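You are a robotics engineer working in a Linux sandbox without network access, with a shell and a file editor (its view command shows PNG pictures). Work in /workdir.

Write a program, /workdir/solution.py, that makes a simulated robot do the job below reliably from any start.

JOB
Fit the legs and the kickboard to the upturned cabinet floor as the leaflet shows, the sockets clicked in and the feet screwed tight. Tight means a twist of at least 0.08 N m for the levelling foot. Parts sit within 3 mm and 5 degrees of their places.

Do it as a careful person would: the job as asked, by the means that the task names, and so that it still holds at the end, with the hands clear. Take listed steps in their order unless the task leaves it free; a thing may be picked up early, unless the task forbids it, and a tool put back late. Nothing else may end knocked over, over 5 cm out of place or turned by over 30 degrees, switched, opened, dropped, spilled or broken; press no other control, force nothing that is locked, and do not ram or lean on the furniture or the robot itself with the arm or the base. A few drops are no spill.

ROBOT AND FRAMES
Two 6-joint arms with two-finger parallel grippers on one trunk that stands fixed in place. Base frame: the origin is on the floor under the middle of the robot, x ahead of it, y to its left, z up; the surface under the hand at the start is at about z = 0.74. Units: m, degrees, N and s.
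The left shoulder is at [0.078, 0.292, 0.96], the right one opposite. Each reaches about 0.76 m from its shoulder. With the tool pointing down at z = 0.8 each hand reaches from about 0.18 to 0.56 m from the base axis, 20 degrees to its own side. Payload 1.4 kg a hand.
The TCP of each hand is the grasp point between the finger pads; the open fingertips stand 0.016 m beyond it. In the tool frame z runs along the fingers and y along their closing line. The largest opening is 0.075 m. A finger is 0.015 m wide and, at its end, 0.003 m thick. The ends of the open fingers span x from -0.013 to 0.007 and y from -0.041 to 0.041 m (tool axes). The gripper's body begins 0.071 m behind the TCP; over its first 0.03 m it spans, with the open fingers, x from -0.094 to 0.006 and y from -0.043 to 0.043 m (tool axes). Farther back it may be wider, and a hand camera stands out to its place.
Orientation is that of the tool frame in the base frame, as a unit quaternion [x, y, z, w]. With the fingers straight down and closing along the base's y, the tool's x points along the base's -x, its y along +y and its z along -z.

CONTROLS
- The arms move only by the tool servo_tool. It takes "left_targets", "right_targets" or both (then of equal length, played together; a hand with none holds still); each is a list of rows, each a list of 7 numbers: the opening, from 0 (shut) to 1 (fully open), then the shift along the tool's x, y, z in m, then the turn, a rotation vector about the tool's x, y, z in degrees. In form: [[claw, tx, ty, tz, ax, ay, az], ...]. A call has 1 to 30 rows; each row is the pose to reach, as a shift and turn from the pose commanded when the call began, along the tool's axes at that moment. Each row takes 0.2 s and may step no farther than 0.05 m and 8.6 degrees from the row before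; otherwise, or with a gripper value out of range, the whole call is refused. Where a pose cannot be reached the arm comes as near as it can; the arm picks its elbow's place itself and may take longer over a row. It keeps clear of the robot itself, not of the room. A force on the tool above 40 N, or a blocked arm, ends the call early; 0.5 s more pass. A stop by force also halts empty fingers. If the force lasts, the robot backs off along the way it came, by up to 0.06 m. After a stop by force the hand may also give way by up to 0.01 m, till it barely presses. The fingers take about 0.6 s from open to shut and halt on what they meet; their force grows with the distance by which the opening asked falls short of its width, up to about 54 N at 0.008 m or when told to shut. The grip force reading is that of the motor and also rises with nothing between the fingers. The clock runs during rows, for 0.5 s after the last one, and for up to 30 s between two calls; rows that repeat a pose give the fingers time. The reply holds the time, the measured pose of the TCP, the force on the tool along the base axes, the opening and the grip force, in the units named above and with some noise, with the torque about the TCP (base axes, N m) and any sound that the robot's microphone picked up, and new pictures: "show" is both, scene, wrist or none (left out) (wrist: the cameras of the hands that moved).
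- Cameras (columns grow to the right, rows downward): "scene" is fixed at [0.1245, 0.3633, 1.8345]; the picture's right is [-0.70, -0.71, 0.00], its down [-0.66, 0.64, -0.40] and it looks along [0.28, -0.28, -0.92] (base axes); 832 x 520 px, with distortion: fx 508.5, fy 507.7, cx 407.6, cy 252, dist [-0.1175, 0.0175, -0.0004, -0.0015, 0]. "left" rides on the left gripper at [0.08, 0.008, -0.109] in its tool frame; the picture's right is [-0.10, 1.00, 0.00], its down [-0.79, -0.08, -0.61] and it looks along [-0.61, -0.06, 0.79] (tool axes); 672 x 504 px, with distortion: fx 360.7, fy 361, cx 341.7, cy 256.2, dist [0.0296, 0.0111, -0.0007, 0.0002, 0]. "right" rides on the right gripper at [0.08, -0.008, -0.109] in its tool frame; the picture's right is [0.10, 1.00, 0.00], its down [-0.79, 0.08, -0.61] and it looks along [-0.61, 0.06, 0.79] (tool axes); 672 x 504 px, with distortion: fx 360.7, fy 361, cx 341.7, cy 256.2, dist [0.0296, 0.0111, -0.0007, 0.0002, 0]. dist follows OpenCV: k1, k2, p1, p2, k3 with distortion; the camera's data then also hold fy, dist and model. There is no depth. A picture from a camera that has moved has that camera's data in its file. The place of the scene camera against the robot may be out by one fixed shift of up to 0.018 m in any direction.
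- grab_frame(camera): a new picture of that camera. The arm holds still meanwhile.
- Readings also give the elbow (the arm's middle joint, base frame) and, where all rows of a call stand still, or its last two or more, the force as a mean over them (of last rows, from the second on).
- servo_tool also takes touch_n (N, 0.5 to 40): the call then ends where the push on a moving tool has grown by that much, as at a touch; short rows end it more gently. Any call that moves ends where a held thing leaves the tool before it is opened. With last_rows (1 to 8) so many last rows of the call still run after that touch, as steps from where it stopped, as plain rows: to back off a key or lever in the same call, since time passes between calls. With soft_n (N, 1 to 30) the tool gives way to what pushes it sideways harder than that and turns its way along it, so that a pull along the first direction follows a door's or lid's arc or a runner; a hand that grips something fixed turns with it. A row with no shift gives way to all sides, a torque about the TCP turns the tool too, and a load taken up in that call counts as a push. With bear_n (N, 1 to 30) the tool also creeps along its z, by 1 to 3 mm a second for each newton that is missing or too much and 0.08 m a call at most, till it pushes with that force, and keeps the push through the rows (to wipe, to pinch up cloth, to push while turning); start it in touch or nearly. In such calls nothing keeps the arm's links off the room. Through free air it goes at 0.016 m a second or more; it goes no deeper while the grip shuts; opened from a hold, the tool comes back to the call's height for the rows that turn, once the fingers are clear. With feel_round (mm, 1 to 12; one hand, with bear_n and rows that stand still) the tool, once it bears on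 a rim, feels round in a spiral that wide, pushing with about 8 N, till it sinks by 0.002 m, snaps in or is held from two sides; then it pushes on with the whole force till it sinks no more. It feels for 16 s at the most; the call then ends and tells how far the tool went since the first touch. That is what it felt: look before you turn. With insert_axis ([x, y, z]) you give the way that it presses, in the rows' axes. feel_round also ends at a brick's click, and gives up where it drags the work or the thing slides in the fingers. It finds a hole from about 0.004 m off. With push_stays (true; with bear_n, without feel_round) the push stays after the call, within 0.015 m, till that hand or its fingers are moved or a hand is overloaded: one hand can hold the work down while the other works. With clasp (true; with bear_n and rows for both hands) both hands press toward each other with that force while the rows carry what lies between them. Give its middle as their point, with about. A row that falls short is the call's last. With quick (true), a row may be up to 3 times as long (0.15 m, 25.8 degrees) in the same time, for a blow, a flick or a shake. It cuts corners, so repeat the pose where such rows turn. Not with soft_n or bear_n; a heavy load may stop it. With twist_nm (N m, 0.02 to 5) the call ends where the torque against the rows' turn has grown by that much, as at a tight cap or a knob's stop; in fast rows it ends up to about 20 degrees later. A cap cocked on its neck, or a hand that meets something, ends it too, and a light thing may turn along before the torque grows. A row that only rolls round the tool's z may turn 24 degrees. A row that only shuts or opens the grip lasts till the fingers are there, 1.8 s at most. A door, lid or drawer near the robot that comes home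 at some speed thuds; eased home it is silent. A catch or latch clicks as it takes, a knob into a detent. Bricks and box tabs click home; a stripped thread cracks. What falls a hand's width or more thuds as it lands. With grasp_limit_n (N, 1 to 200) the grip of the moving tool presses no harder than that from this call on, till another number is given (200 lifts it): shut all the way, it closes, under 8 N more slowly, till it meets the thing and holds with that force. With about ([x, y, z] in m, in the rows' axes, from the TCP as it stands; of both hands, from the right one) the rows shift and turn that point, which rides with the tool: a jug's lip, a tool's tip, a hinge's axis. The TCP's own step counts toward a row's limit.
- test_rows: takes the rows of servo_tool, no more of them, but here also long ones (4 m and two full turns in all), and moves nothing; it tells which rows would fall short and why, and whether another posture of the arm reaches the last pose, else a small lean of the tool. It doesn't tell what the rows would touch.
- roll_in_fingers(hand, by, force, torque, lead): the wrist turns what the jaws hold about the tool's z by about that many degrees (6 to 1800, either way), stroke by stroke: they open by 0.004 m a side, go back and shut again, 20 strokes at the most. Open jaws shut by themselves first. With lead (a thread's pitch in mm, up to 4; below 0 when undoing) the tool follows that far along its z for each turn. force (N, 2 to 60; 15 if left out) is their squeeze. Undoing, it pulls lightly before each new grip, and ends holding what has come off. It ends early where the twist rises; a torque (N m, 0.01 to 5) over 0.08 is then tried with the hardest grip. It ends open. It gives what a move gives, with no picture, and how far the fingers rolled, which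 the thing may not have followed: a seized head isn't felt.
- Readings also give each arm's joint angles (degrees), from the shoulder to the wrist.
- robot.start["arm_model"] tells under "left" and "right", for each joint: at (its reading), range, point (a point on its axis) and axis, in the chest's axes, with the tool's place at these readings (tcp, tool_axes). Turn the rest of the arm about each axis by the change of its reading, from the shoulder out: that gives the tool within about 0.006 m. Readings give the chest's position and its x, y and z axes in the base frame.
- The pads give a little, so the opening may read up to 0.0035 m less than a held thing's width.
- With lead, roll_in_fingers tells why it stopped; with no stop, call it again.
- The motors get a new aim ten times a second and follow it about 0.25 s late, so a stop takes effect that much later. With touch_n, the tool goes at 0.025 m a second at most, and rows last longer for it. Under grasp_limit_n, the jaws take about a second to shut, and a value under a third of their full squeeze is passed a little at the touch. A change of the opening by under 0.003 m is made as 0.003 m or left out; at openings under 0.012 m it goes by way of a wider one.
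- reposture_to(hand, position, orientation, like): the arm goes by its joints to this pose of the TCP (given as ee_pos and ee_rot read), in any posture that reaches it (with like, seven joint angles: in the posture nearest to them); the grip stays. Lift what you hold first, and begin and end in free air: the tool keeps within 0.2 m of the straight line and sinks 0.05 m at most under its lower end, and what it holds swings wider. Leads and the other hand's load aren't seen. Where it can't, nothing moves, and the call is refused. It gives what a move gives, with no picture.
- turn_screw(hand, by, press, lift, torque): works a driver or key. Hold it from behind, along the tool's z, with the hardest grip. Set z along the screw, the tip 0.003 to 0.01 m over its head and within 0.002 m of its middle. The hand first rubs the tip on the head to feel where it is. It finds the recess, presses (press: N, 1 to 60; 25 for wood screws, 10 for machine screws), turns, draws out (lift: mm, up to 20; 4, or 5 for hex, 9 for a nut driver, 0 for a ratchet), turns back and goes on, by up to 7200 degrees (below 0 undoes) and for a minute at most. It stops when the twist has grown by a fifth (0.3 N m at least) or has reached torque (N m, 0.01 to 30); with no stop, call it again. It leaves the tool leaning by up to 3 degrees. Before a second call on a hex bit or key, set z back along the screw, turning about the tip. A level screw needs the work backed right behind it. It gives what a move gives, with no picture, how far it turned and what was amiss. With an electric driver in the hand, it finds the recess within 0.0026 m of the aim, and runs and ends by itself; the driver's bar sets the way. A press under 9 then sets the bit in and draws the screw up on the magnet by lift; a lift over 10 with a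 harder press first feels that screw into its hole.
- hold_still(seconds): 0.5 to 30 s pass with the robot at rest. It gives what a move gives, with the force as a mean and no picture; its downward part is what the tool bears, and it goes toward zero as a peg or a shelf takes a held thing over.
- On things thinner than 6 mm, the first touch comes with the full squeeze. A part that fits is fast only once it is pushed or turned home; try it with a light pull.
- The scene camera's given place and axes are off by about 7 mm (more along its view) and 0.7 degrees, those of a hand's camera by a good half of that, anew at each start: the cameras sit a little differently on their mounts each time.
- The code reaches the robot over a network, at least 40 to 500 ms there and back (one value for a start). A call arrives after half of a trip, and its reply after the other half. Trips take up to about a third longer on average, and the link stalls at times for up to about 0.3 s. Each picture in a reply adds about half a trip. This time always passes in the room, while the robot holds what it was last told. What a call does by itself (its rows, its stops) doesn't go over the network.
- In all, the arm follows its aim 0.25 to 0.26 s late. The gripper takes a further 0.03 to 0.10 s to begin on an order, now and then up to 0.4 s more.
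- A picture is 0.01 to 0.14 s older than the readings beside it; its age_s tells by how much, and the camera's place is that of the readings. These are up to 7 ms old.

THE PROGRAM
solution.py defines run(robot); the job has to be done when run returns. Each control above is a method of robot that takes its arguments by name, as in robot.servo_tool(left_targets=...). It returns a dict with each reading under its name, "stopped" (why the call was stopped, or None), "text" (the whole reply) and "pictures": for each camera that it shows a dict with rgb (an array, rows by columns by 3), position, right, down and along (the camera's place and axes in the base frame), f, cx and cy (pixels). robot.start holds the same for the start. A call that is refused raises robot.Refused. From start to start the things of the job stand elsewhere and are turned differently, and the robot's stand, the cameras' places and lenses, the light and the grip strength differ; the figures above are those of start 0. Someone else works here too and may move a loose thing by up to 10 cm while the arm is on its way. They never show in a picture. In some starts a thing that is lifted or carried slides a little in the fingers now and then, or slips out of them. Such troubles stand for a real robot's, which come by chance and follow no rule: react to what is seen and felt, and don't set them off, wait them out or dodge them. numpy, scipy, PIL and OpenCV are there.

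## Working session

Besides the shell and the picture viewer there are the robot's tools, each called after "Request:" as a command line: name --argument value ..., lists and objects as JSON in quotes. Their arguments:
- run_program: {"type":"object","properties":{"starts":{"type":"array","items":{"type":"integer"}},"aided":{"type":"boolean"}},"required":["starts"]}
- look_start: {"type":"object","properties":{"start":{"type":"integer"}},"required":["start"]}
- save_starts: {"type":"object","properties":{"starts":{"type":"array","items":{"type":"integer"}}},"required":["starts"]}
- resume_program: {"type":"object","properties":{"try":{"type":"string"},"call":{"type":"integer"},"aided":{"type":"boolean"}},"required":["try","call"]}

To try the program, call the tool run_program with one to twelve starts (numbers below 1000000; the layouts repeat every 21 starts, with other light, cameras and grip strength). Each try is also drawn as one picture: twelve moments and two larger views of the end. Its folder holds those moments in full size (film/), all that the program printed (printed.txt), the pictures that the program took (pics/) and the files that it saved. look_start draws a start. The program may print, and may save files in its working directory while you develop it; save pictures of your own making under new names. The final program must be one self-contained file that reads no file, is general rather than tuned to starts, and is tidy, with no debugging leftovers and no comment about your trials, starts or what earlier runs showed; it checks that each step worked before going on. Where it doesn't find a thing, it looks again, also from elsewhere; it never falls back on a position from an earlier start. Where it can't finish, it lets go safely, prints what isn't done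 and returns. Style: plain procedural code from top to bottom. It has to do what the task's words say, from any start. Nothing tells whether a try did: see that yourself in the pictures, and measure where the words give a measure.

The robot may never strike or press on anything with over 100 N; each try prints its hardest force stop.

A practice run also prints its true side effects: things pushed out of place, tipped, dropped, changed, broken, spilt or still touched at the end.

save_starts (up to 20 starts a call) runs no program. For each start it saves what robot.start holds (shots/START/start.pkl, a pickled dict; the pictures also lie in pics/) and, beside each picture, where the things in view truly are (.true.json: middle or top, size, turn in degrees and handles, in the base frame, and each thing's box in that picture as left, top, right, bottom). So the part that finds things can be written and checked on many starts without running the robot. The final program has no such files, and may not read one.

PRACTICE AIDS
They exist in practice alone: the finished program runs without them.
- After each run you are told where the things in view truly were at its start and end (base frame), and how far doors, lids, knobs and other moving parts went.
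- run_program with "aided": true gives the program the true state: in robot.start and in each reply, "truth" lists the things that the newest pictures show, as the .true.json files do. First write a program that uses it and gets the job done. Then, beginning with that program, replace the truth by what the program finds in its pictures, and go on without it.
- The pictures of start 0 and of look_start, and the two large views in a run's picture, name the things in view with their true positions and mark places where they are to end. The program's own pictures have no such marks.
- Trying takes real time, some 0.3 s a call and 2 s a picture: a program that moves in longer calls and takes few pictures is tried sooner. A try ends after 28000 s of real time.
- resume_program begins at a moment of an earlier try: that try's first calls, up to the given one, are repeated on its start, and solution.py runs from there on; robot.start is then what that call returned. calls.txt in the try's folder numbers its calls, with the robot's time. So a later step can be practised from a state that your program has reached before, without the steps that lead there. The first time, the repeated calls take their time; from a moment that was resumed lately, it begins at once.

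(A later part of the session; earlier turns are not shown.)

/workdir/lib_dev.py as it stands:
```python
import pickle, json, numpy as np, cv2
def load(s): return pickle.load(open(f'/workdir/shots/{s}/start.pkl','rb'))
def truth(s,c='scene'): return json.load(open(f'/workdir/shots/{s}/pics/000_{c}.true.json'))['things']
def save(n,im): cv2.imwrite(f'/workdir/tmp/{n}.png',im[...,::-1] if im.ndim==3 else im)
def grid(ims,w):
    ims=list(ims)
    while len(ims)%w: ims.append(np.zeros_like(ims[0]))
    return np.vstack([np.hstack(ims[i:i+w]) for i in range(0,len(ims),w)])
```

View /workdir/tmp/sc0.png

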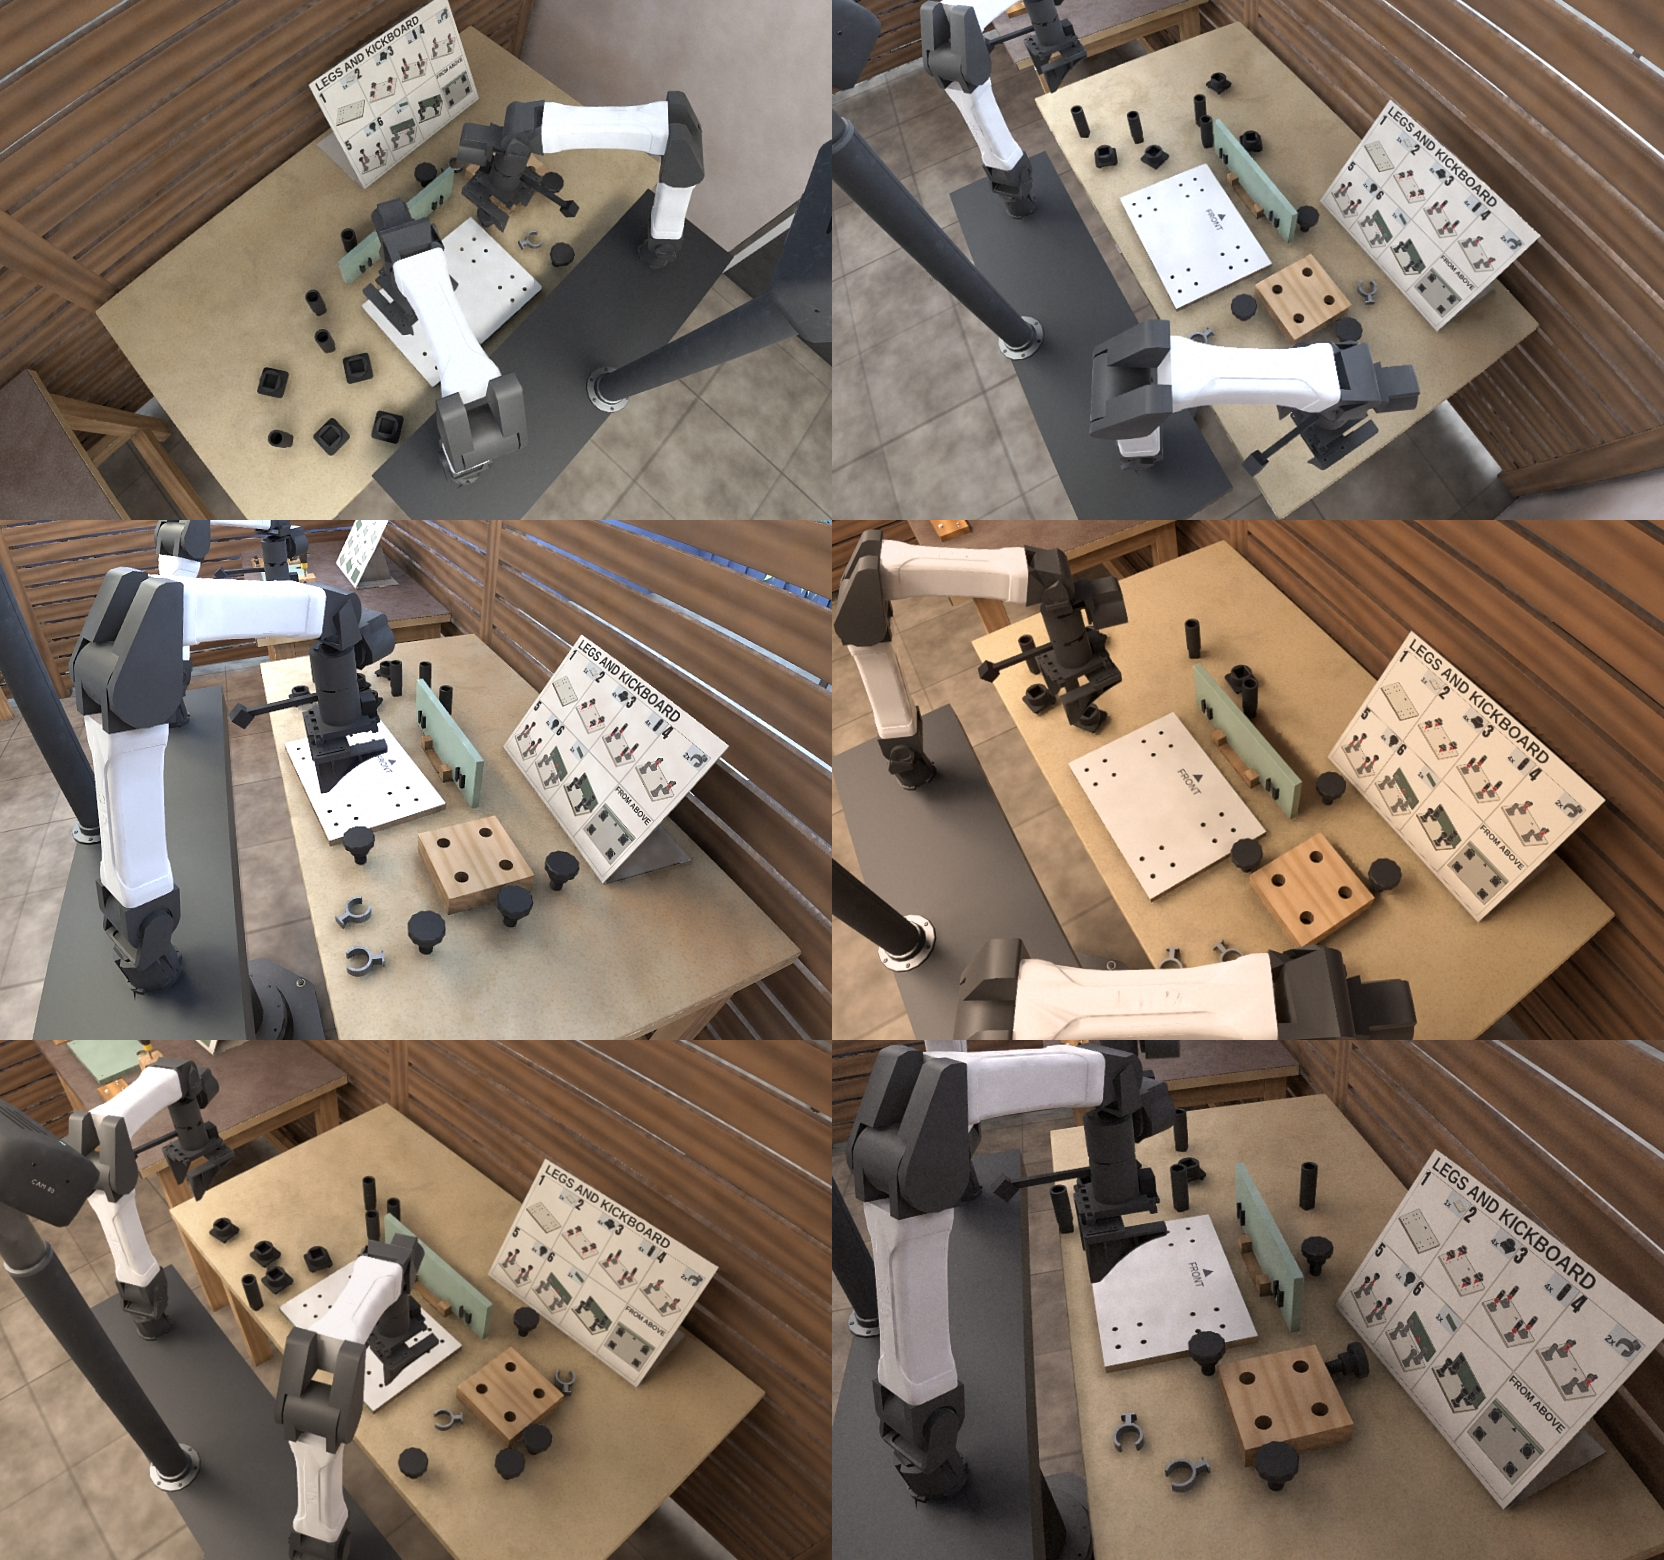

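View /workdir/tmp/sc6.png

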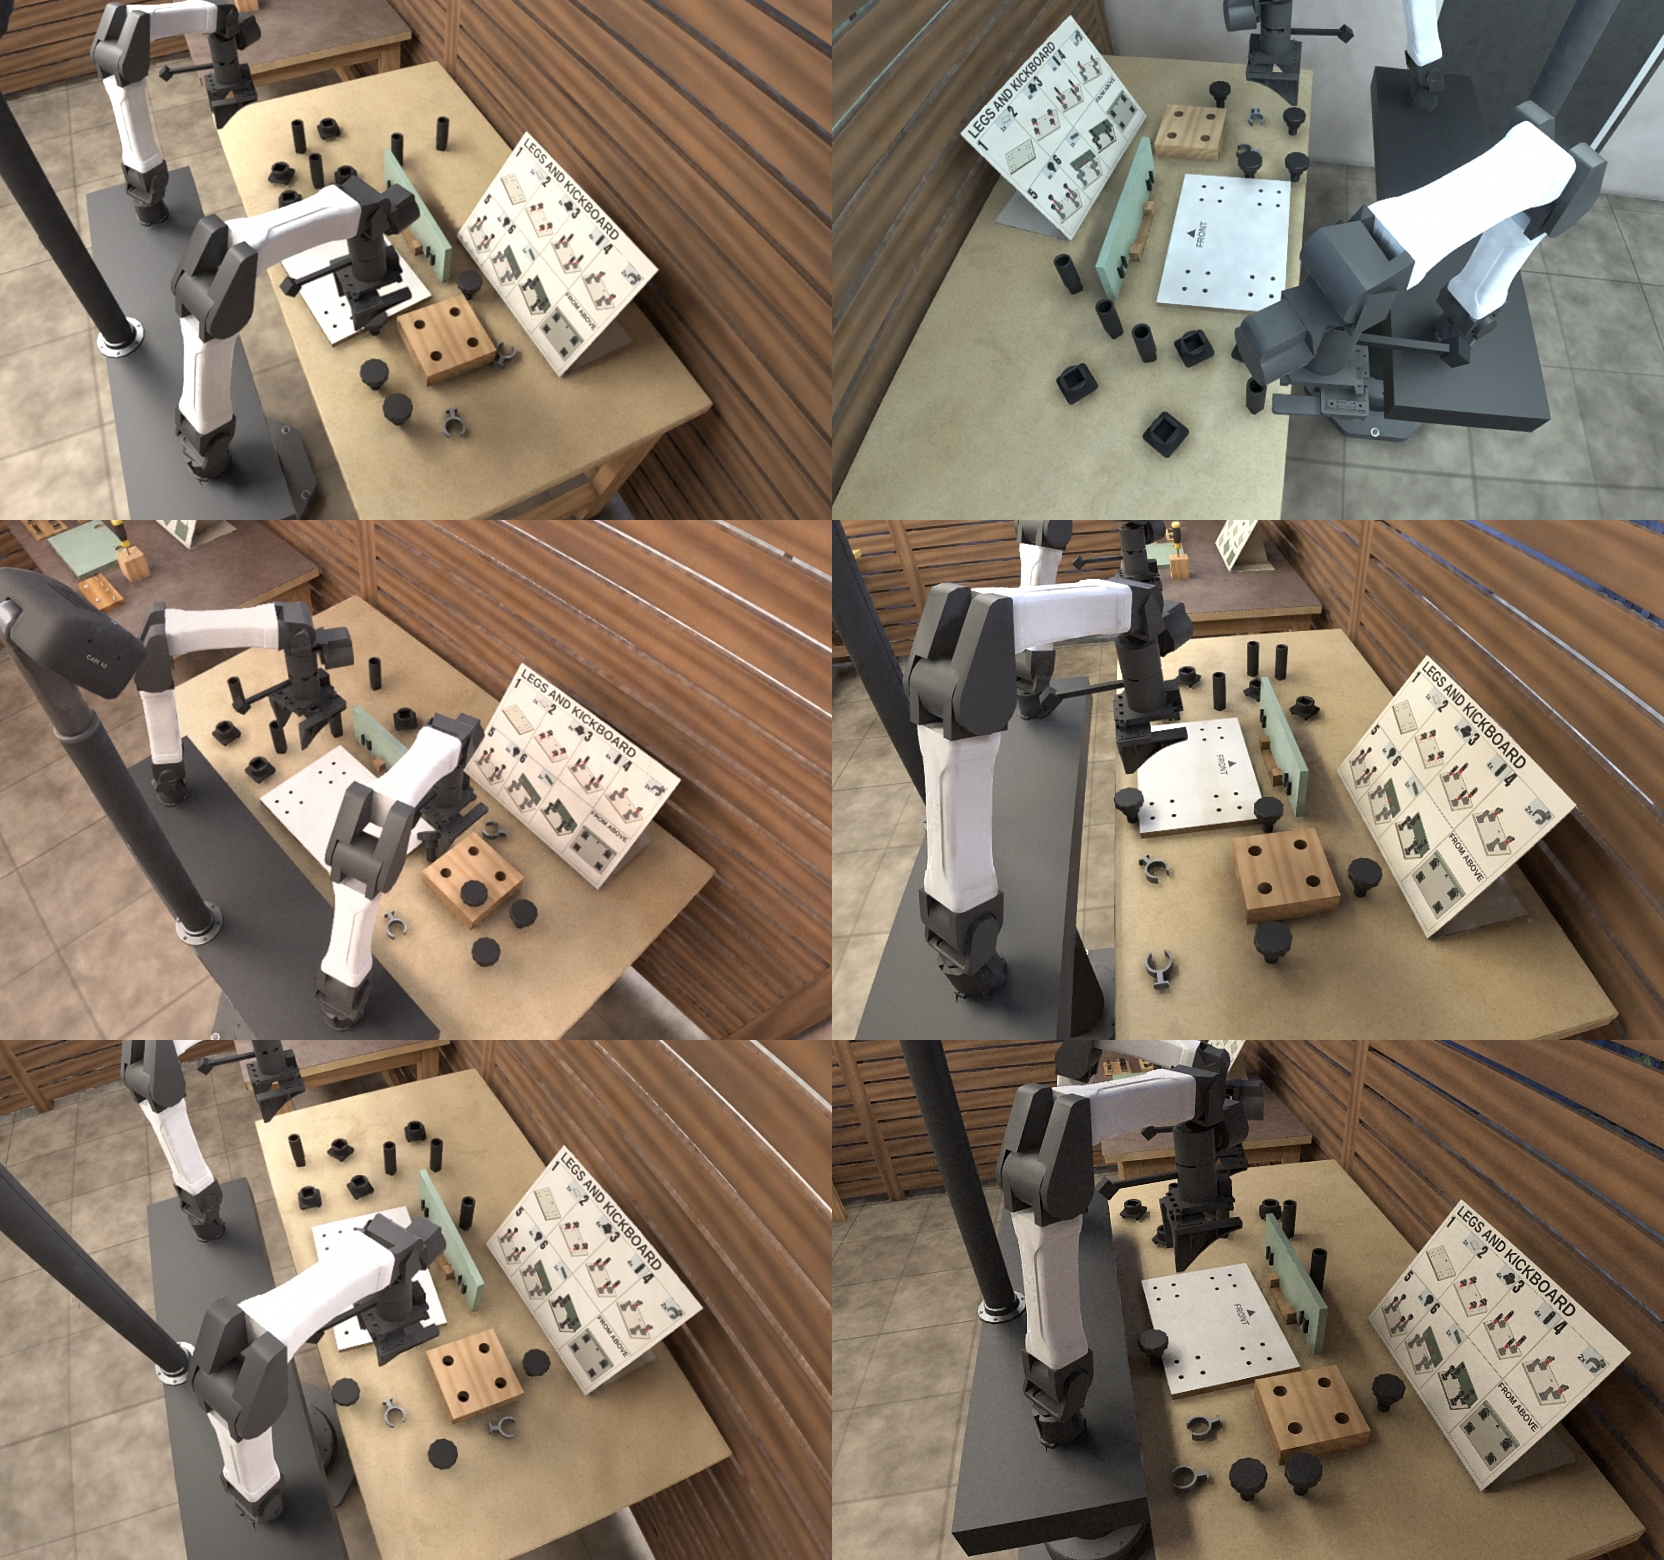

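View /workdir/tmp/sc12.png

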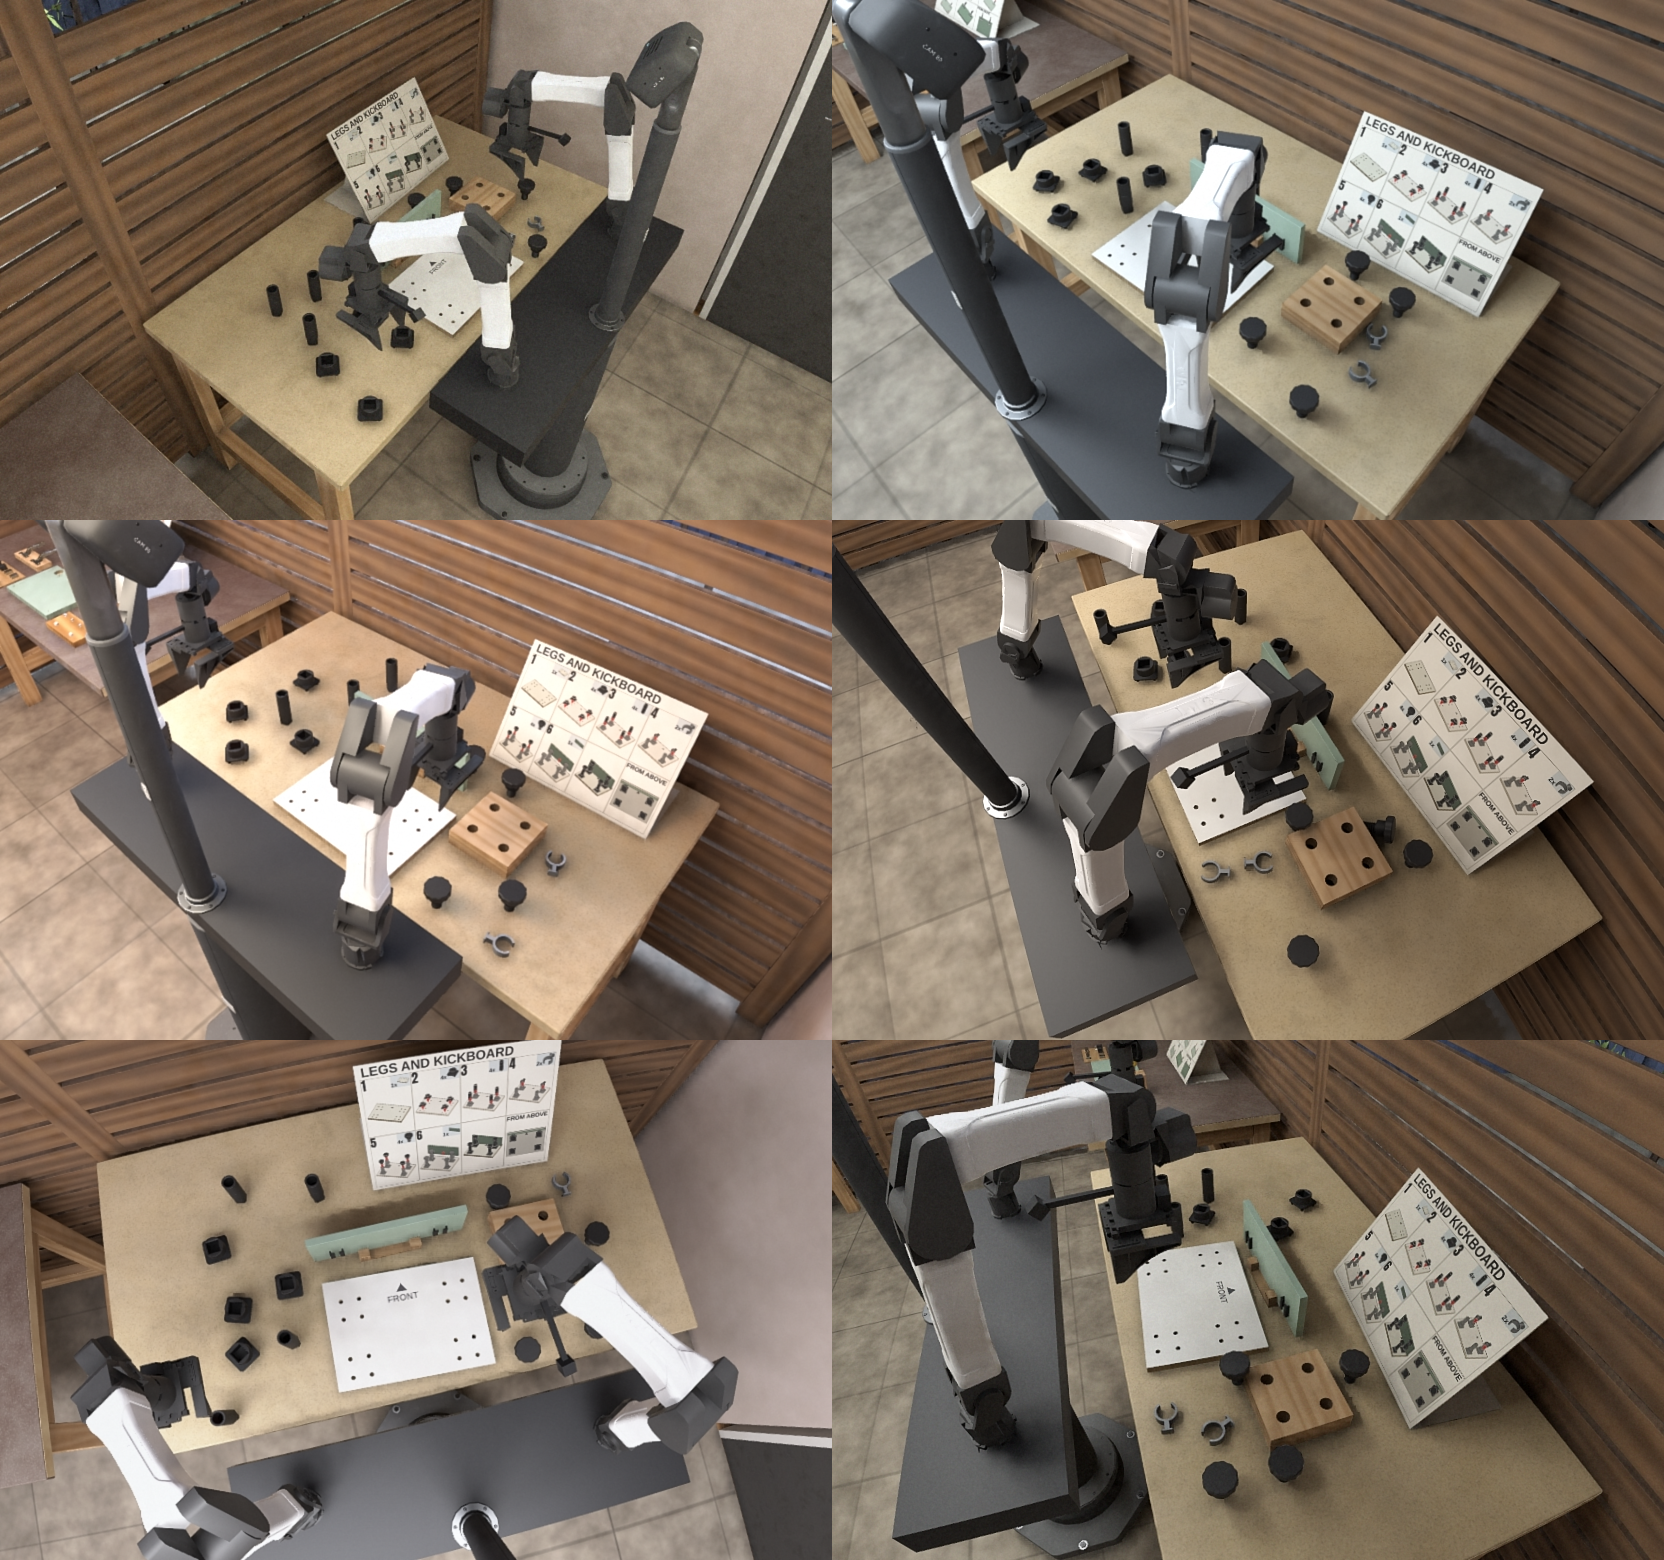

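Request:
save_starts --starts '[20,21,22,23,24,25,26,27,28,29,30,31,32,33,34,35,36,37,38,39]'

```text
shots/20: start.pkl, pics/000_scene.true.json, pics/000_right.true.json, pics/000_left.true.json
shots/21: start.pkl, pics/000_scene.true.json, pics/000_right.true.json, pics/000_left.true.json
shots/22: start.pkl, pics/000_scene.true.json, pics/000_right.true.json, pics/000_left.true.json
shots/23: start.pkl, pics/000_scene.true.json, pics/000_right.true.json, pics/000_left.true.json
shots/24: start.pkl, pics/000_scene.true.json, pics/000_right.true.json, pics/000_left.true.json
shots/25: start.pkl, pics/000_scene.true.json, pics/000_right.true.json, pics/000_left.true.json
shots/26: start.pkl, pics/000_scene.true.json, pics/000_right.true.json, pics/000_left.true.json
shots/27: start.pkl, pics/000_scene.true.json, pics/000_right.true.json, pics/000_left.true.json
shots/28: start.pkl, pics/000_scene.true.json, pics/000_right.true.json, pics/000_left.true.json
shots/29: start.pkl, pics/000_scene.true.json, pics/000_right.true.json, pics/000_left.true.json
shots/30: start.pkl, pics/000_scene.true.json, pics/000_right.true.json, pics/000_left.true.json
shots/31: start.pkl, pics/000_scene.true.json, pics/000_right.true.json, pics/000_left.true.json
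shots/32: start.pkl, pics/000_scene.true.json, pics/000_right.true.json, pics/000_left.true.json
shots/33: start.pkl, pics/000_scene.true.json, pics/000_right.true.json, pics/000_left.true.json
shots/34: start.pkl, pics/000_scene.true.json, pics/000_right.true.json, pics/000_left.true.json
shots/35: start.pkl, pics/000_scene.true.json, pics/000_right.true.json, pics/000_left.true.json
shots/36: start.pkl, pics/000_scene.true.json, pics/000_right.true.json, pics/000_left.true.json
shots/37: start.pkl, pics/000_scene.true.json, pics/000_right.true.json, pics/000_left.true.json
shots/38: start.pkl, pics/000_scene.true.json, pics/000_right.true.json, pics/000_left.true.json
shots/39: start.pkl, pics/000_scene.true.json, pics/000_right.true.json, pics/000_left.true.json
```

```bash
cd /workdir; python3 -c "
from lib_dev import *
for s in list(range(21))+[21,25,26]:
    T=truth(s)
    print('START',s)
    for n in ['cabinet floor','green kickboard','leg socket','cabinet leg','plinth clip','levelling foot']:
        print('  ',n[-6:],' '.join('(%.3f,%.3f,%d%s)'%(t['centre'][0],t['centre'][1],t['yaw'],'' if (t['tilt']==0 and abs(t['foot_top_z'][0]-.74)<.007) else ' TILT%d z%s'%(t['tilt'],t['foot_top_z'])) for t in T if t['name']==n))
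"
```

```text
START 0
    floor (0.317,0.049,-93)
   kboard (0.509,0.030,-90)
   socket (0.214,0.350,32) (0.280,0.447,91) (0.348,0.312,150) (0.450,0.465,35)
   et leg (0.508,0.284,170) (0.565,0.135,162) (0.429,0.325,-28) (0.339,0.521,-50)
   h clip (0.285,-0.186,-20) (0.561,-0.202,-12)
   g foot (0.574,-0.118,23) (0.342,-0.320,-163) (0.206,-0.189,159) (0.393,-0.145,-37)
START 1
    floor (0.381,0.108,-94)
   kboard (0.559,0.130,-90)
   socket (0.408,0.361,23) (0.298,0.431,-108) (0.652,0.271,153) (0.699,0.521,-164)
   et leg (0.285,0.553,142) (0.555,0.337,167) (0.402,0.452,172) (0.580,0.415,6)
   h clip (0.264,-0.141,-78) (0.635,-0.241,151)
   g foot (0.616,-0.025,-91) (0.409,-0.296,-68) (0.522,-0.301,83) (0.368,-0.142,87)
START 2
    floor (0.419,0.135,-83)
   kboard (0.609,0.130,-90)
   socket (0.610,0.566,-144) (0.350,0.497,-81) (0.517,0.415,53) (0.509,0.518,23)
   et leg (0.675,0.282,-104) (0.602,0.454,177) (0.412,0.594,108) (0.672,0.421,-153)
   h clip (0.323,-0.297,-101) (0.326,-0.209,114)
   g foot (0.415,-0.303,179) (0.365,-0.100,22) (0.557,-0.301,-36) (0.664,-0.262,-47)
START 3
    floor (0.430,0.080,-90)
   kboard (0.609,0.080,-90)
   socket (0.500,0.549,121) (0.397,0.334,-59) (0.720,0.250,175) (0.328,0.445,8)
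   et leg (0.688,0.168,151) (0.681,0.384,151) (0.358,0.543,21) (0.401,0.426,-60)
   h clip (0.369,-0.245,7) (0.284,-0.206,-36)
   g foot (0.484,-0.125,51) (0.690,-0.094,-87) (0.475,-0.365,-132) (0.656,-0.285,-75)
START 4
    floor (0.434,0.091,91)
   kboard (0.609,0.080,-90)
   socket (0.350,0.330,-86) (0.333,0.551,-167) (0.459,0.321,-106) (0.371,0.417,-83)
   et leg (0.278,0.305,10) (0.603,0.293,-38) (0.668,0.393,42) (0.666,0.293,130)
   h clip (0.422,-0.186,-126) (0.663,-0.277,136)
   g foot (0.506,-0.339,84) (0.298,-0.229,-67) (0.432,-0.342,-95) (0.687,-0.131,95)
START 5
    floor (0.380,0.080,-90)
   kboard (0.559,0.080,-90)
   socket (0.374,0.362,-30) (0.282,0.411,-81) (0.368,0.491,-73) (0.496,0.415,15)
   et leg (0.227,0.299,87) (0.457,0.307,-163) (0.504,0.542,63) (0.702,0.244,108)
   h clip (0.278,-0.213,-9) (0.344,-0.297,-79)
   g foot (0.411,-0.129,126) (0.603,-0.189,-86 TILT83 z[0.723, 0.805]) (0.451,-0.342,23) (0.646,0.044,-24)
START 6
    floor (0.425,0.086,-82)
   kboard (0.609,0.130,-90)
   socket (0.366,0.323,166) (0.375,0.432,143) (0.523,0.355,167) (0.544,0.558,175)
   et leg (0.804,0.383,-41) (0.453,0.370,90) (0.668,0.366,-158) (0.451,0.517,54)
   h clip (0.641,-0.255,131) (0.483,-0.348,-19)
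   g foot (0.423,-0.098,17) (0.378,-0.215,-106) (0.642,-0.091,-119) (0.390,-0.300,-84)
START 7
    floor (0.461,0.073,-88)
   kboard (0.659,0.080,-90)
   socket (0.679,0.423,44) (0.387,0.318,163) (0.489,0.329,-54) (0.508,0.488,60)
   et leg (0.642,0.311,-131) (0.370,0.417,-139) (0.569,0.350,-72) (0.746,0.228,-138)
   h clip (0.453,-0.193,89) (0.448,-0.324,-170)
   g foot (0.337,-0.123,25) (0.440,-0.112,-39) (0.546,-0.364,-10) (0.352,-0.282,-114)
START 8
    floor (0.345,0.077,-88)
   kboard (0.509,0.080,-90)
   socket (0.268,0.316,5) (0.266,0.472,-176) (0.637,0.210,56) (0.479,0.384,176)
   et leg (0.484,0.297,169) (0.347,0.344,43) (0.664,0.364,77) (0.348,0.543,-16)
   h clip (0.258,-0.197,-16) (0.574,-0.173,-150)
   g foot (0.430,-0.115,44 TILT53 z[0.723, 0.809]) (0.341,-0.370,104) (0.405,-0.270,-90 TILT0 z[0.752, 0.816]) (0.454,-0.362,4)
START 9
    floor (0.380,0.180,-90)
   kboard (0.559,0.180,-90)
   socket (0.401,0.563,143) (0.574,0.463,-56) (0.330,0.414,-112) (0.671,0.362,-52)
   et leg (0.262,0.506,99) (0.654,0.543,-69) (0.468,0.422,-51) (0.583,0.574,-54)
   h clip (0.279,-0.070,36) (0.278,-0.264,-179)
   g foot (0.246,0.060,-152) (0.496,-0.009,61) (0.618,-0.180,-31) (0.445,-0.271,173)
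START 10
    floor (0.385,0.131,-94)
   kboard (0.559,0.130,-90)
   socket (0.295,0.404,83) (0.417,0.545,122) (0.428,0.394,-172) (0.634,0.539,168)
   et leg (0.525,0.431,41) (0.302,0.550,81) (0.638,0.191,-149) (0.641,0.400,-72)
   h clip (0.317,-0.194,7) (0.511,-0.299,74)
   g foot (0.375,-0.312,-27) (0.616,-0.210,-90) (0.242,-0.138,-71) (0.404,-0.060,-1)
START 11
    floor (0.339,-0.006,-88)
   kboard (0.509,0.030,-90)
   socket (0.292,0.323,-129) (0.432,0.417,121) (0.576,0.386,74) (0.224,0.471,-31)
   et leg (0.590,0.279,-59) (0.432,0.317,66) (0.333,0.432,78) (0.585,0.064,-92)
   h clip (0.271,-0.256,-80) (0.230,-0.349,-92)
   g foot (0.211,-0.085,-124) (0.308,-0.395,-17) (0.388,-0.406,-8) (0.580,-0.290,157)
START 12
    floor (0.377,0.032,-91)
   kboard (0.559,0.030,-90)
   socket (0.355,0.290,36) (0.281,0.501,40) (0.478,0.306,-152) (0.444,0.471,-134)
   et leg (0.675,0.424,-146) (0.533,0.434,42) (0.678,0.089,88) (0.630,0.321,-114)
   h clip (0.342,-0.190,-173) (0.315,-0.308,65)
   g foot (0.593,-0.263,76) (0.250,-0.190,86) (0.635,-0.124,-67) (0.411,-0.397,-2)
START 13
    floor (0.431,0.104,-88)
   kboard (0.609,0.080,-90)
   socket (0.386,0.558,-145) (0.336,0.421,-71) (0.588,0.368,-126) (0.497,0.505,98)
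   et leg (0.666,0.100,-125) (0.740,0.328,-61) (0.467,0.335,159) (0.617,0.509,-12)
   h clip (0.461,-0.373,170) (0.556,-0.340,120)
   g foot (0.640,-0.338,-71) (0.664,-0.207,153) (0.316,-0.336,-9) (0.371,-0.162,115)
START 14
    floor (0.364,-0.006,-91)
   kboard (0.559,0.030,-90)
   socket (0.294,0.355,52) (0.605,0.441,-88) (0.429,0.257,-1) (0.391,0.478,-126)
   et leg (0.678,0.014,-8) (0.608,0.257,70) (0.744,0.248,60) (0.461,0.363,105)
   h clip (0.283,-0.434,10) (0.514,-0.414,115)
   g foot (0.277,-0.288,49) (0.365,-0.402,-39) (0.625,-0.227,173) (0.630,-0.112,125)
START 15
    floor (0.380,-0.020,-90)
   kboard (0.559,-0.020,-90)
   socket (0.414,0.445,65) (0.398,0.263,-90) (0.310,0.275,160) (0.631,0.197,47)
   et leg (0.629,-0.021,70) (0.592,0.344,-159) (0.256,0.420,-42) (0.491,0.209,106)
   h clip (0.268,-0.256,-116) (0.352,-0.273,69)
   g foot (0.627,-0.398,-70) (0.600,-0.310,74 TILT71 z[0.714, 0.805]) (0.456,-0.234,-94) (0.345,-0.465,-97)
START 16
    floor (0.372,0.029,-93)
   kboard (0.559,0.030,-90)
   socket (0.513,0.265,177) (0.485,0.385,-17) (0.387,0.393,-147) (0.632,0.411,-85)
   et leg (0.261,0.441,-60) (0.388,0.280,-168) (0.748,0.339,169) (0.708,0.163,15)
   h clip (0.610,-0.401,93) (0.375,-0.243,-145)
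   g foot (0.254,-0.199,-145) (0.597,-0.229,-141) (0.267,-0.360,142) (0.464,-0.422,-68)
START 17
    floor (0.439,-0.021,-96)
   kboard (0.609,-0.020,-90)
   socket (0.529,0.266,54) (0.811,0.247,-73) (0.327,0.284,-138) (0.700,0.145,-77)
   et leg (0.447,0.359,-102) (0.452,0.219,2) (0.569,0.350,27) (0.426,0.440,0)
   h clip (0.398,-0.341,-68) (0.317,-0.292,172)
   g foot (0.457,-0.259,-41 TILT5 z[0.748, 0.818]) (0.665,-0.316,-29) (0.372,-0.448,4) (0.476,-0.454,130)
START 18
    floor (0.397,0.132,-91)
   kboard (0.559,0.130,-90)
   socket (0.650,0.356,86) (0.298,0.390,-2) (0.493,0.399,-9) (0.389,0.419,-51)
   et leg (0.622,0.190,-128) (0.336,0.519,-82) (0.663,0.288,-92) (0.601,0.543,1)
   h clip (0.281,-0.124,120) (0.376,-0.161,-156)
   g foot (0.455,-0.140,-90 TILT0 z[0.752, 0.816]) (0.402,-0.052,-105) (0.240,-0.219,-115) (0.588,-0.095,-26)
START 19
    floor (0.414,0.028,-91)
   kboard (0.609,0.030,-90)
   socket (0.348,0.298,-100) (0.442,0.452,-46) (0.539,0.335,-92) (0.536,0.445,-170)
   et leg (0.332,0.364,-95) (0.689,0.331,-147) (0.441,0.282,121) (0.599,0.262,-156)
   h clip (0.402,-0.234,-58) (0.334,-0.377,17)
   g foot (0.297,-0.200,-101) (0.660,-0.356,-21) (0.486,-0.393,57) (0.676,-0.044,117)
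START 20
    floor (0.432,0.029,84)
   kboard (0.609,0.030,-90)
   socket (0.631,0.290,-149) (0.656,0.437,-11) (0.735,0.060,-32) (0.370,0.365,-51)
   et leg (0.774,0.143,12) (0.303,0.263,150) (0.477,0.442,78) (0.512,0.324,157)
   h clip (0.376,-0.392,12) (0.303,-0.244,136)
   g foot (0.669,-0.189,64) (0.518,-0.404,-167) (0.688,-0.313,89) (0.415,-0.243,142)
START 21
    floor (0.317,0.049,-93)
   kboard (0.509,0.030,-90)
   socket (0.214,0.350,32) (0.280,0.447,91) (0.348,0.312,150) (0.450,0.465,35)
   et leg (0.508,0.284,170) (0.565,0.135,162) (0.429,0.325,-28) (0.339,0.521,-50)
   h clip (0.285,-0.186,-20) (0.561,-0.202,-12)
   g foot (0.574,-0.118,23) (0.342,-0.320,-163) (0.206,-0.189,159) (0.393,-0.145,-37)
START 25
    floor (0.434,0.091,91)
   kboard (0.609,0.080,-90)
   socket (0.350,0.330,-86) (0.333,0.551,-167) (0.459,0.321,-106) (0.371,0.417,-83)
   et leg (0.278,0.305,10) (0.603,0.293,-38) (0.668,0.393,42) (0.666,0.293,130)
   h clip (0.422,-0.186,-126) (0.663,-0.277,136)
   g foot (0.506,-0.339,84) (0.298,-0.229,-67) (0.432,-0.342,-95) (0.687,-0.131,95)
START 26
    floor (0.380,0.080,-90)
   kboard (0.559,0.080,-90)
   socket (0.374,0.362,-30) (0.283,0.411,-81) (0.368,0.491,-73) (0.496,0.415,15)
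   et leg (0.227,0.299,87) (0.457,0.307,-163) (0.505,0.542,63) (0.702,0.244,108)
   h clip (0.278,-0.213,-9) (0.344,-0.297,-79)
   g foot (0.411,-0.129,126) (0.603,-0.189,-86 TILT83 z[0.723, 0.805]) (0.451,-0.342,23) (0.646,0.044,-24)
```

```bash
cd /workdir; cat > solution.py <<'E'
import numpy as np, pickle
from scipy.spatial.transform import Rotation as Rot
DOWN=np.diag([-1.,1,-1])
S={}
def pose(h):
    r=S['r']; return np.array(r[h+'_ee_pos']),Rot.from_quat(r[h+'_ee_rot']).as_matrix()
def ori(yaw=0,pitch=0): return Rot.from_euler('z',yaw,degrees=True).as_matrix()@Rot.from_euler('y',-pitch,degrees=True).as_matrix()@DOWN
def go(h,p,R,claw=1,show=None,**k):
    p0,R0=pose(h)
    d=R0.T@(np.array(p)-p0); a=Rot.from_matrix(R0.T@R).as_rotvec(degrees=True)
    n=int(max(1,np.ceil(np.linalg.norm(d)/0.03),np.ceil(np.linalg.norm(a)/6)))
    rows=[[claw,*(d*(i+1)/n),*(a*(i+1)/n)] for i in range(n)]+[[claw,*d,*a]]*2
    if show: k['show']=show
    S['r']=S['robot'].servo_tool(**{h+'_targets':[list(map(float,r)) for r in rows]},**k)
    print(S['r']['text'].replace('\n',' | '))
    return S['r']
def run(robot):
    S['robot']=robot; S['r']=robot.start
    print([k for k in dir(robot) if not k.startswith('_')])
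    print(robot.start.keys())
    go('right',[0.35,-0.15,1.05],ori(0,20))
    print(S['r'].keys())
    for p,y,pi in [([0.5,-0.15,1.08],0,45),([0.6,-0.12,1.08],0,55),([0.62,-0.24,1.08],0,55),([0.62,-0.02,1.08],0,55),([0.62,-0.08,1.0],0,55),([0.62,-0.2,1.0],0,55)]:
        go('right',p,ori(y,pi),show='wrist')
    r=robot.grab_frame(camera='scene'); print(r.keys(), r['text'])
    print(robot.test_rows(right_targets=[[1,0,0,0.5,0,0,0]]))
E
python3 -c "
from lib_dev import *
p=load(0)['pictures']['scene']
def ray(p,u,v):
    x=cv2.undistortPoints(np.array([[[u,v]]],float),np.array([[p['f'],0,p['cx']],[0,p['fy'],p['cy']],[0,0,1]]),p['dist'])[0,0]
    return p['right']*x[0]+p['down']*x[1]+p['along']
for u,v in [(363,188),(478,97)]:
    d=ray(p,u,v); print(p['position']+d*(0.74-p['position'][2])/d[2])
"
```

```text
[ 0.66569143 -0.01173058  0.74      ]
[ 0.66031674 -0.43299704  0.74      ]
```

```bash
cd /workdir; python3 - <<'E'
s=open('solution.py').read()
s=s.replace("[([0.5,-0.15,1.08],0,45),([0.6,-0.12,1.08],0,55),([0.62,-0.24,1.08],0,55),([0.62,-0.02,1.08],0,55),([0.62,-0.08,1.0],0,55),([0.62,-0.2,1.0],0,55)]","[([0.5,-0.2,1.08],0,45),([0.66,-0.13,1.10],0,60),([0.66,-0.31,1.10],0,60),([0.63,-0.31,0.99],0,60),([0.63,-0.2,0.99],0,60),([0.63,-0.11,0.99],0,60)]")
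open('solution.py','w').write(s)
E
```

```text
(no output)
```

Request:
run_program --starts '[0]' --aided true

```text
start 0: the program ran to its end; ended at 13 s after 9 calls; force stops 0; side effects: none; picture: runs/004_start0/film.png
truly, at the start (base frame, m): cabinet floor middle [0.317, 0.049, 0.748], turned -93.0 degrees; cabinet leg middle [0.508, 0.284, 0.787], turned 170.0 degrees; cabinet leg middle [0.565, 0.135, 0.787], turned 162.0 degrees; cabinet leg middle [0.429, 0.325, 0.787], turned -28.0 degrees; cabinet leg middle [0.339, 0.521, 0.787], turned -50.0 degrees; plinth clip middle [0.285, -0.186, 0.748], turned -20.0 degrees; plinth clip middle [0.561, -0.202, 0.748], turned -12.0 degrees; green kickboard middle [0.509, 0.03, 0.803], turned -90.0 degrees; leg socket middle [0.214, 0.35, 0.759], turned 32.0 degrees; levelling foot middle [0.574, -0.118, 0.772], turned 23.0 degrees; leg socket middle [0.28, 0.447, 0.759], turned 91.0 degrees; levelling foot middle [0.342, -0.32, 0.772], turned -163.0 degrees; leg socket middle [0.348, 0.312, 0.759], turned 150.0 degrees; levelling foot middle [0.206, -0.189, 0.772], turned 159.0 degrees; leg socket middle [0.45, 0.465, 0.759], turned 35.0 degrees; levelling foot middle [0.393, -0.145, 0.772], turned -37.0 degrees
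truly, at the end (base frame, m): cabinet floor middle [0.317, 0.049, 0.748], turned -93.0 degrees; cabinet leg middle [0.508, 0.284, 0.787], turned 170.0 degrees; cabinet leg middle [0.565, 0.135, 0.787], turned 162.0 degrees; cabinet leg middle [0.429, 0.325, 0.787], turned -28.0 degrees; cabinet leg middle [0.339, 0.521, 0.787], turned -50.0 degrees; plinth clip middle [0.285, -0.186, 0.748], turned -20.0 degrees; plinth clip middle [0.561, -0.202, 0.748], turned -12.0 degrees; green kickboard middle [0.509, 0.03, 0.803], turned -90.0 degrees; leg socket middle [0.214, 0.35, 0.759], turned 32.0 degrees; levelling foot middle [0.574, -0.118, 0.772], turned 23.0 degrees; leg socket middle [0.28, 0.447, 0.759], turned 91.0 degrees; levelling foot middle [0.342, -0.32, 0.772], turned -163.0 degrees; leg socket middle [0.348, 0.312, 0.759], turned 150.0 degrees; levelling foot middle [0.206, -0.189, 0.772], turned 159.0 degrees; leg socket middle [0.45, 0.465, 0.759], turned 35.0 degrees; levelling foot middle [0.393, -0.145, 0.772], turned -37.0 degrees
last pose from here)', 'right hand would fall short': 'row 1 (row 1: the arm is stretched; short by 0.389 m and 0.0 degrees; no clear posture reaches the last pose from here)', 'truth': [{'name': 'cabinet floor', 'centre': [0.317, 0.049, 0.748], 'size': [0.34, 0.24, 0.016], 'yaw': -93.0, 'tilt': 0, 'foot_top_z': [0.74, 0.756]}, {'name': 'cabinet leg', 'centre': [0.508, 0.284, 0.787], 'size': [0.032, 0.032, 0.095], 'yaw': 170.0, 'tilt': 0, 'foot_top_z': [0.74, 0.835]}, {'name': 'cabinet leg', 'centre': [0.565, 0.135, 0.787], 'size': [0.032, 0.032, 0.095], 'yaw': 162.0, 'tilt': 0, 'foot_top_z': [0.74, 0.835]}, {'name': 'cabinet leg', 'centre': [0.429, 0.325, 0.787], 'size': [0.032, 0.032, 0.095], 'yaw': -28.0, 'tilt': 0, 'foot_top_z':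 [0.74, 0.835]}, {'name': 'cabinet leg', 'centre': [0.339, 0.521, 0.787], 'size': [0.032, 0.032, 0.095], 'yaw': -50.0, 'tilt': 0, 'foot_top_z': [0.74, 0.835]}, {'name': 'plinth clip', 'centre': [0.285, -0.186, 0.748], 'size': [0.04, 0.055, 0.016], 'yaw': -20.0, 'tilt': 0, 'foot_top_z': [0.74, 0.756]}, {'name': 'plinth clip', 'centre': [0.561, -0.202, 0.748], 'size': [0.04, 0.055, 0.016], 'yaw': -12.0, 'tilt': 0, 'foot_top_z': [0.74, 0.756]}, {'name': 'green kickboard', 'centre': [0.509, 0.03, 0.803], 'size': [0.34, 0.025, 0.115], 'yaw': -90.0, 'tilt': 0, 'foot_top_z': [0.746, 0.861]}, {'name': 'leg socket', 'centre': [0.214, 0.35, 0.759], 'size': [0.058, 0.058, 0.038], 'yaw': 32.0, 'tilt': 0, 'foot_top_z': [0.74, 0.778]}, {'name': 'levelling foot', 'centre': [0.574, -0.118, 0.772], 'size': [0.054, 0.054, 0.064], 'yaw': 23.0, 'tilt': 0, 'foot_top_z': [0.74, 0.804]}, {'name': 'leg socket', 'centre': [0.28, 0.447, 0.759], 'size': [0.058, 0.058, 0.038], 'yaw': 91.0, 'tilt': 0, 'foot_top_z': [0.74, 0.778]}, {'name': 'levelling foot', 'centre': [0.342, -0.32, 0.772], 'size': [0.054, 0.054, 0.064], 'yaw': -163.0, 'tilt': 0, 'foot_top_z': [0.74, 0.804]}, {'name': 'leg socket', 'centre': [0.348, 0.312, 0.759], 'size': [0.058, 0.058, 0.038], 'yaw': 150.0, 'tilt': 0, 'foot_top_z': [0.74, 0.778]}, {'name': 'levelling foot', 'centre': [0.206, -0.189, 0.772], 'size': [0.054, 0.054, 0.064], 'yaw': 159.0, 'tilt': 0, 'foot_top_z': [0.74, 0.804]}, {'name': 'leg socket', 'centre': [0.45, 0.465, 0.759], 'size': [0.058, 0.058, 0.038], 'yaw': 35.0, 'tilt': 0, 'foot_top_z': [0.74, 0.778]}, {'name': 'levelling foot', 'centre': [0.393, -0.145, 0.772], 'size': [0.054, 0.054, 0.064], 'yaw': -37.0, 'tilt': 0, 'foot_top_z': [0.74, 0.804]}], 'pictures': {}}
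```

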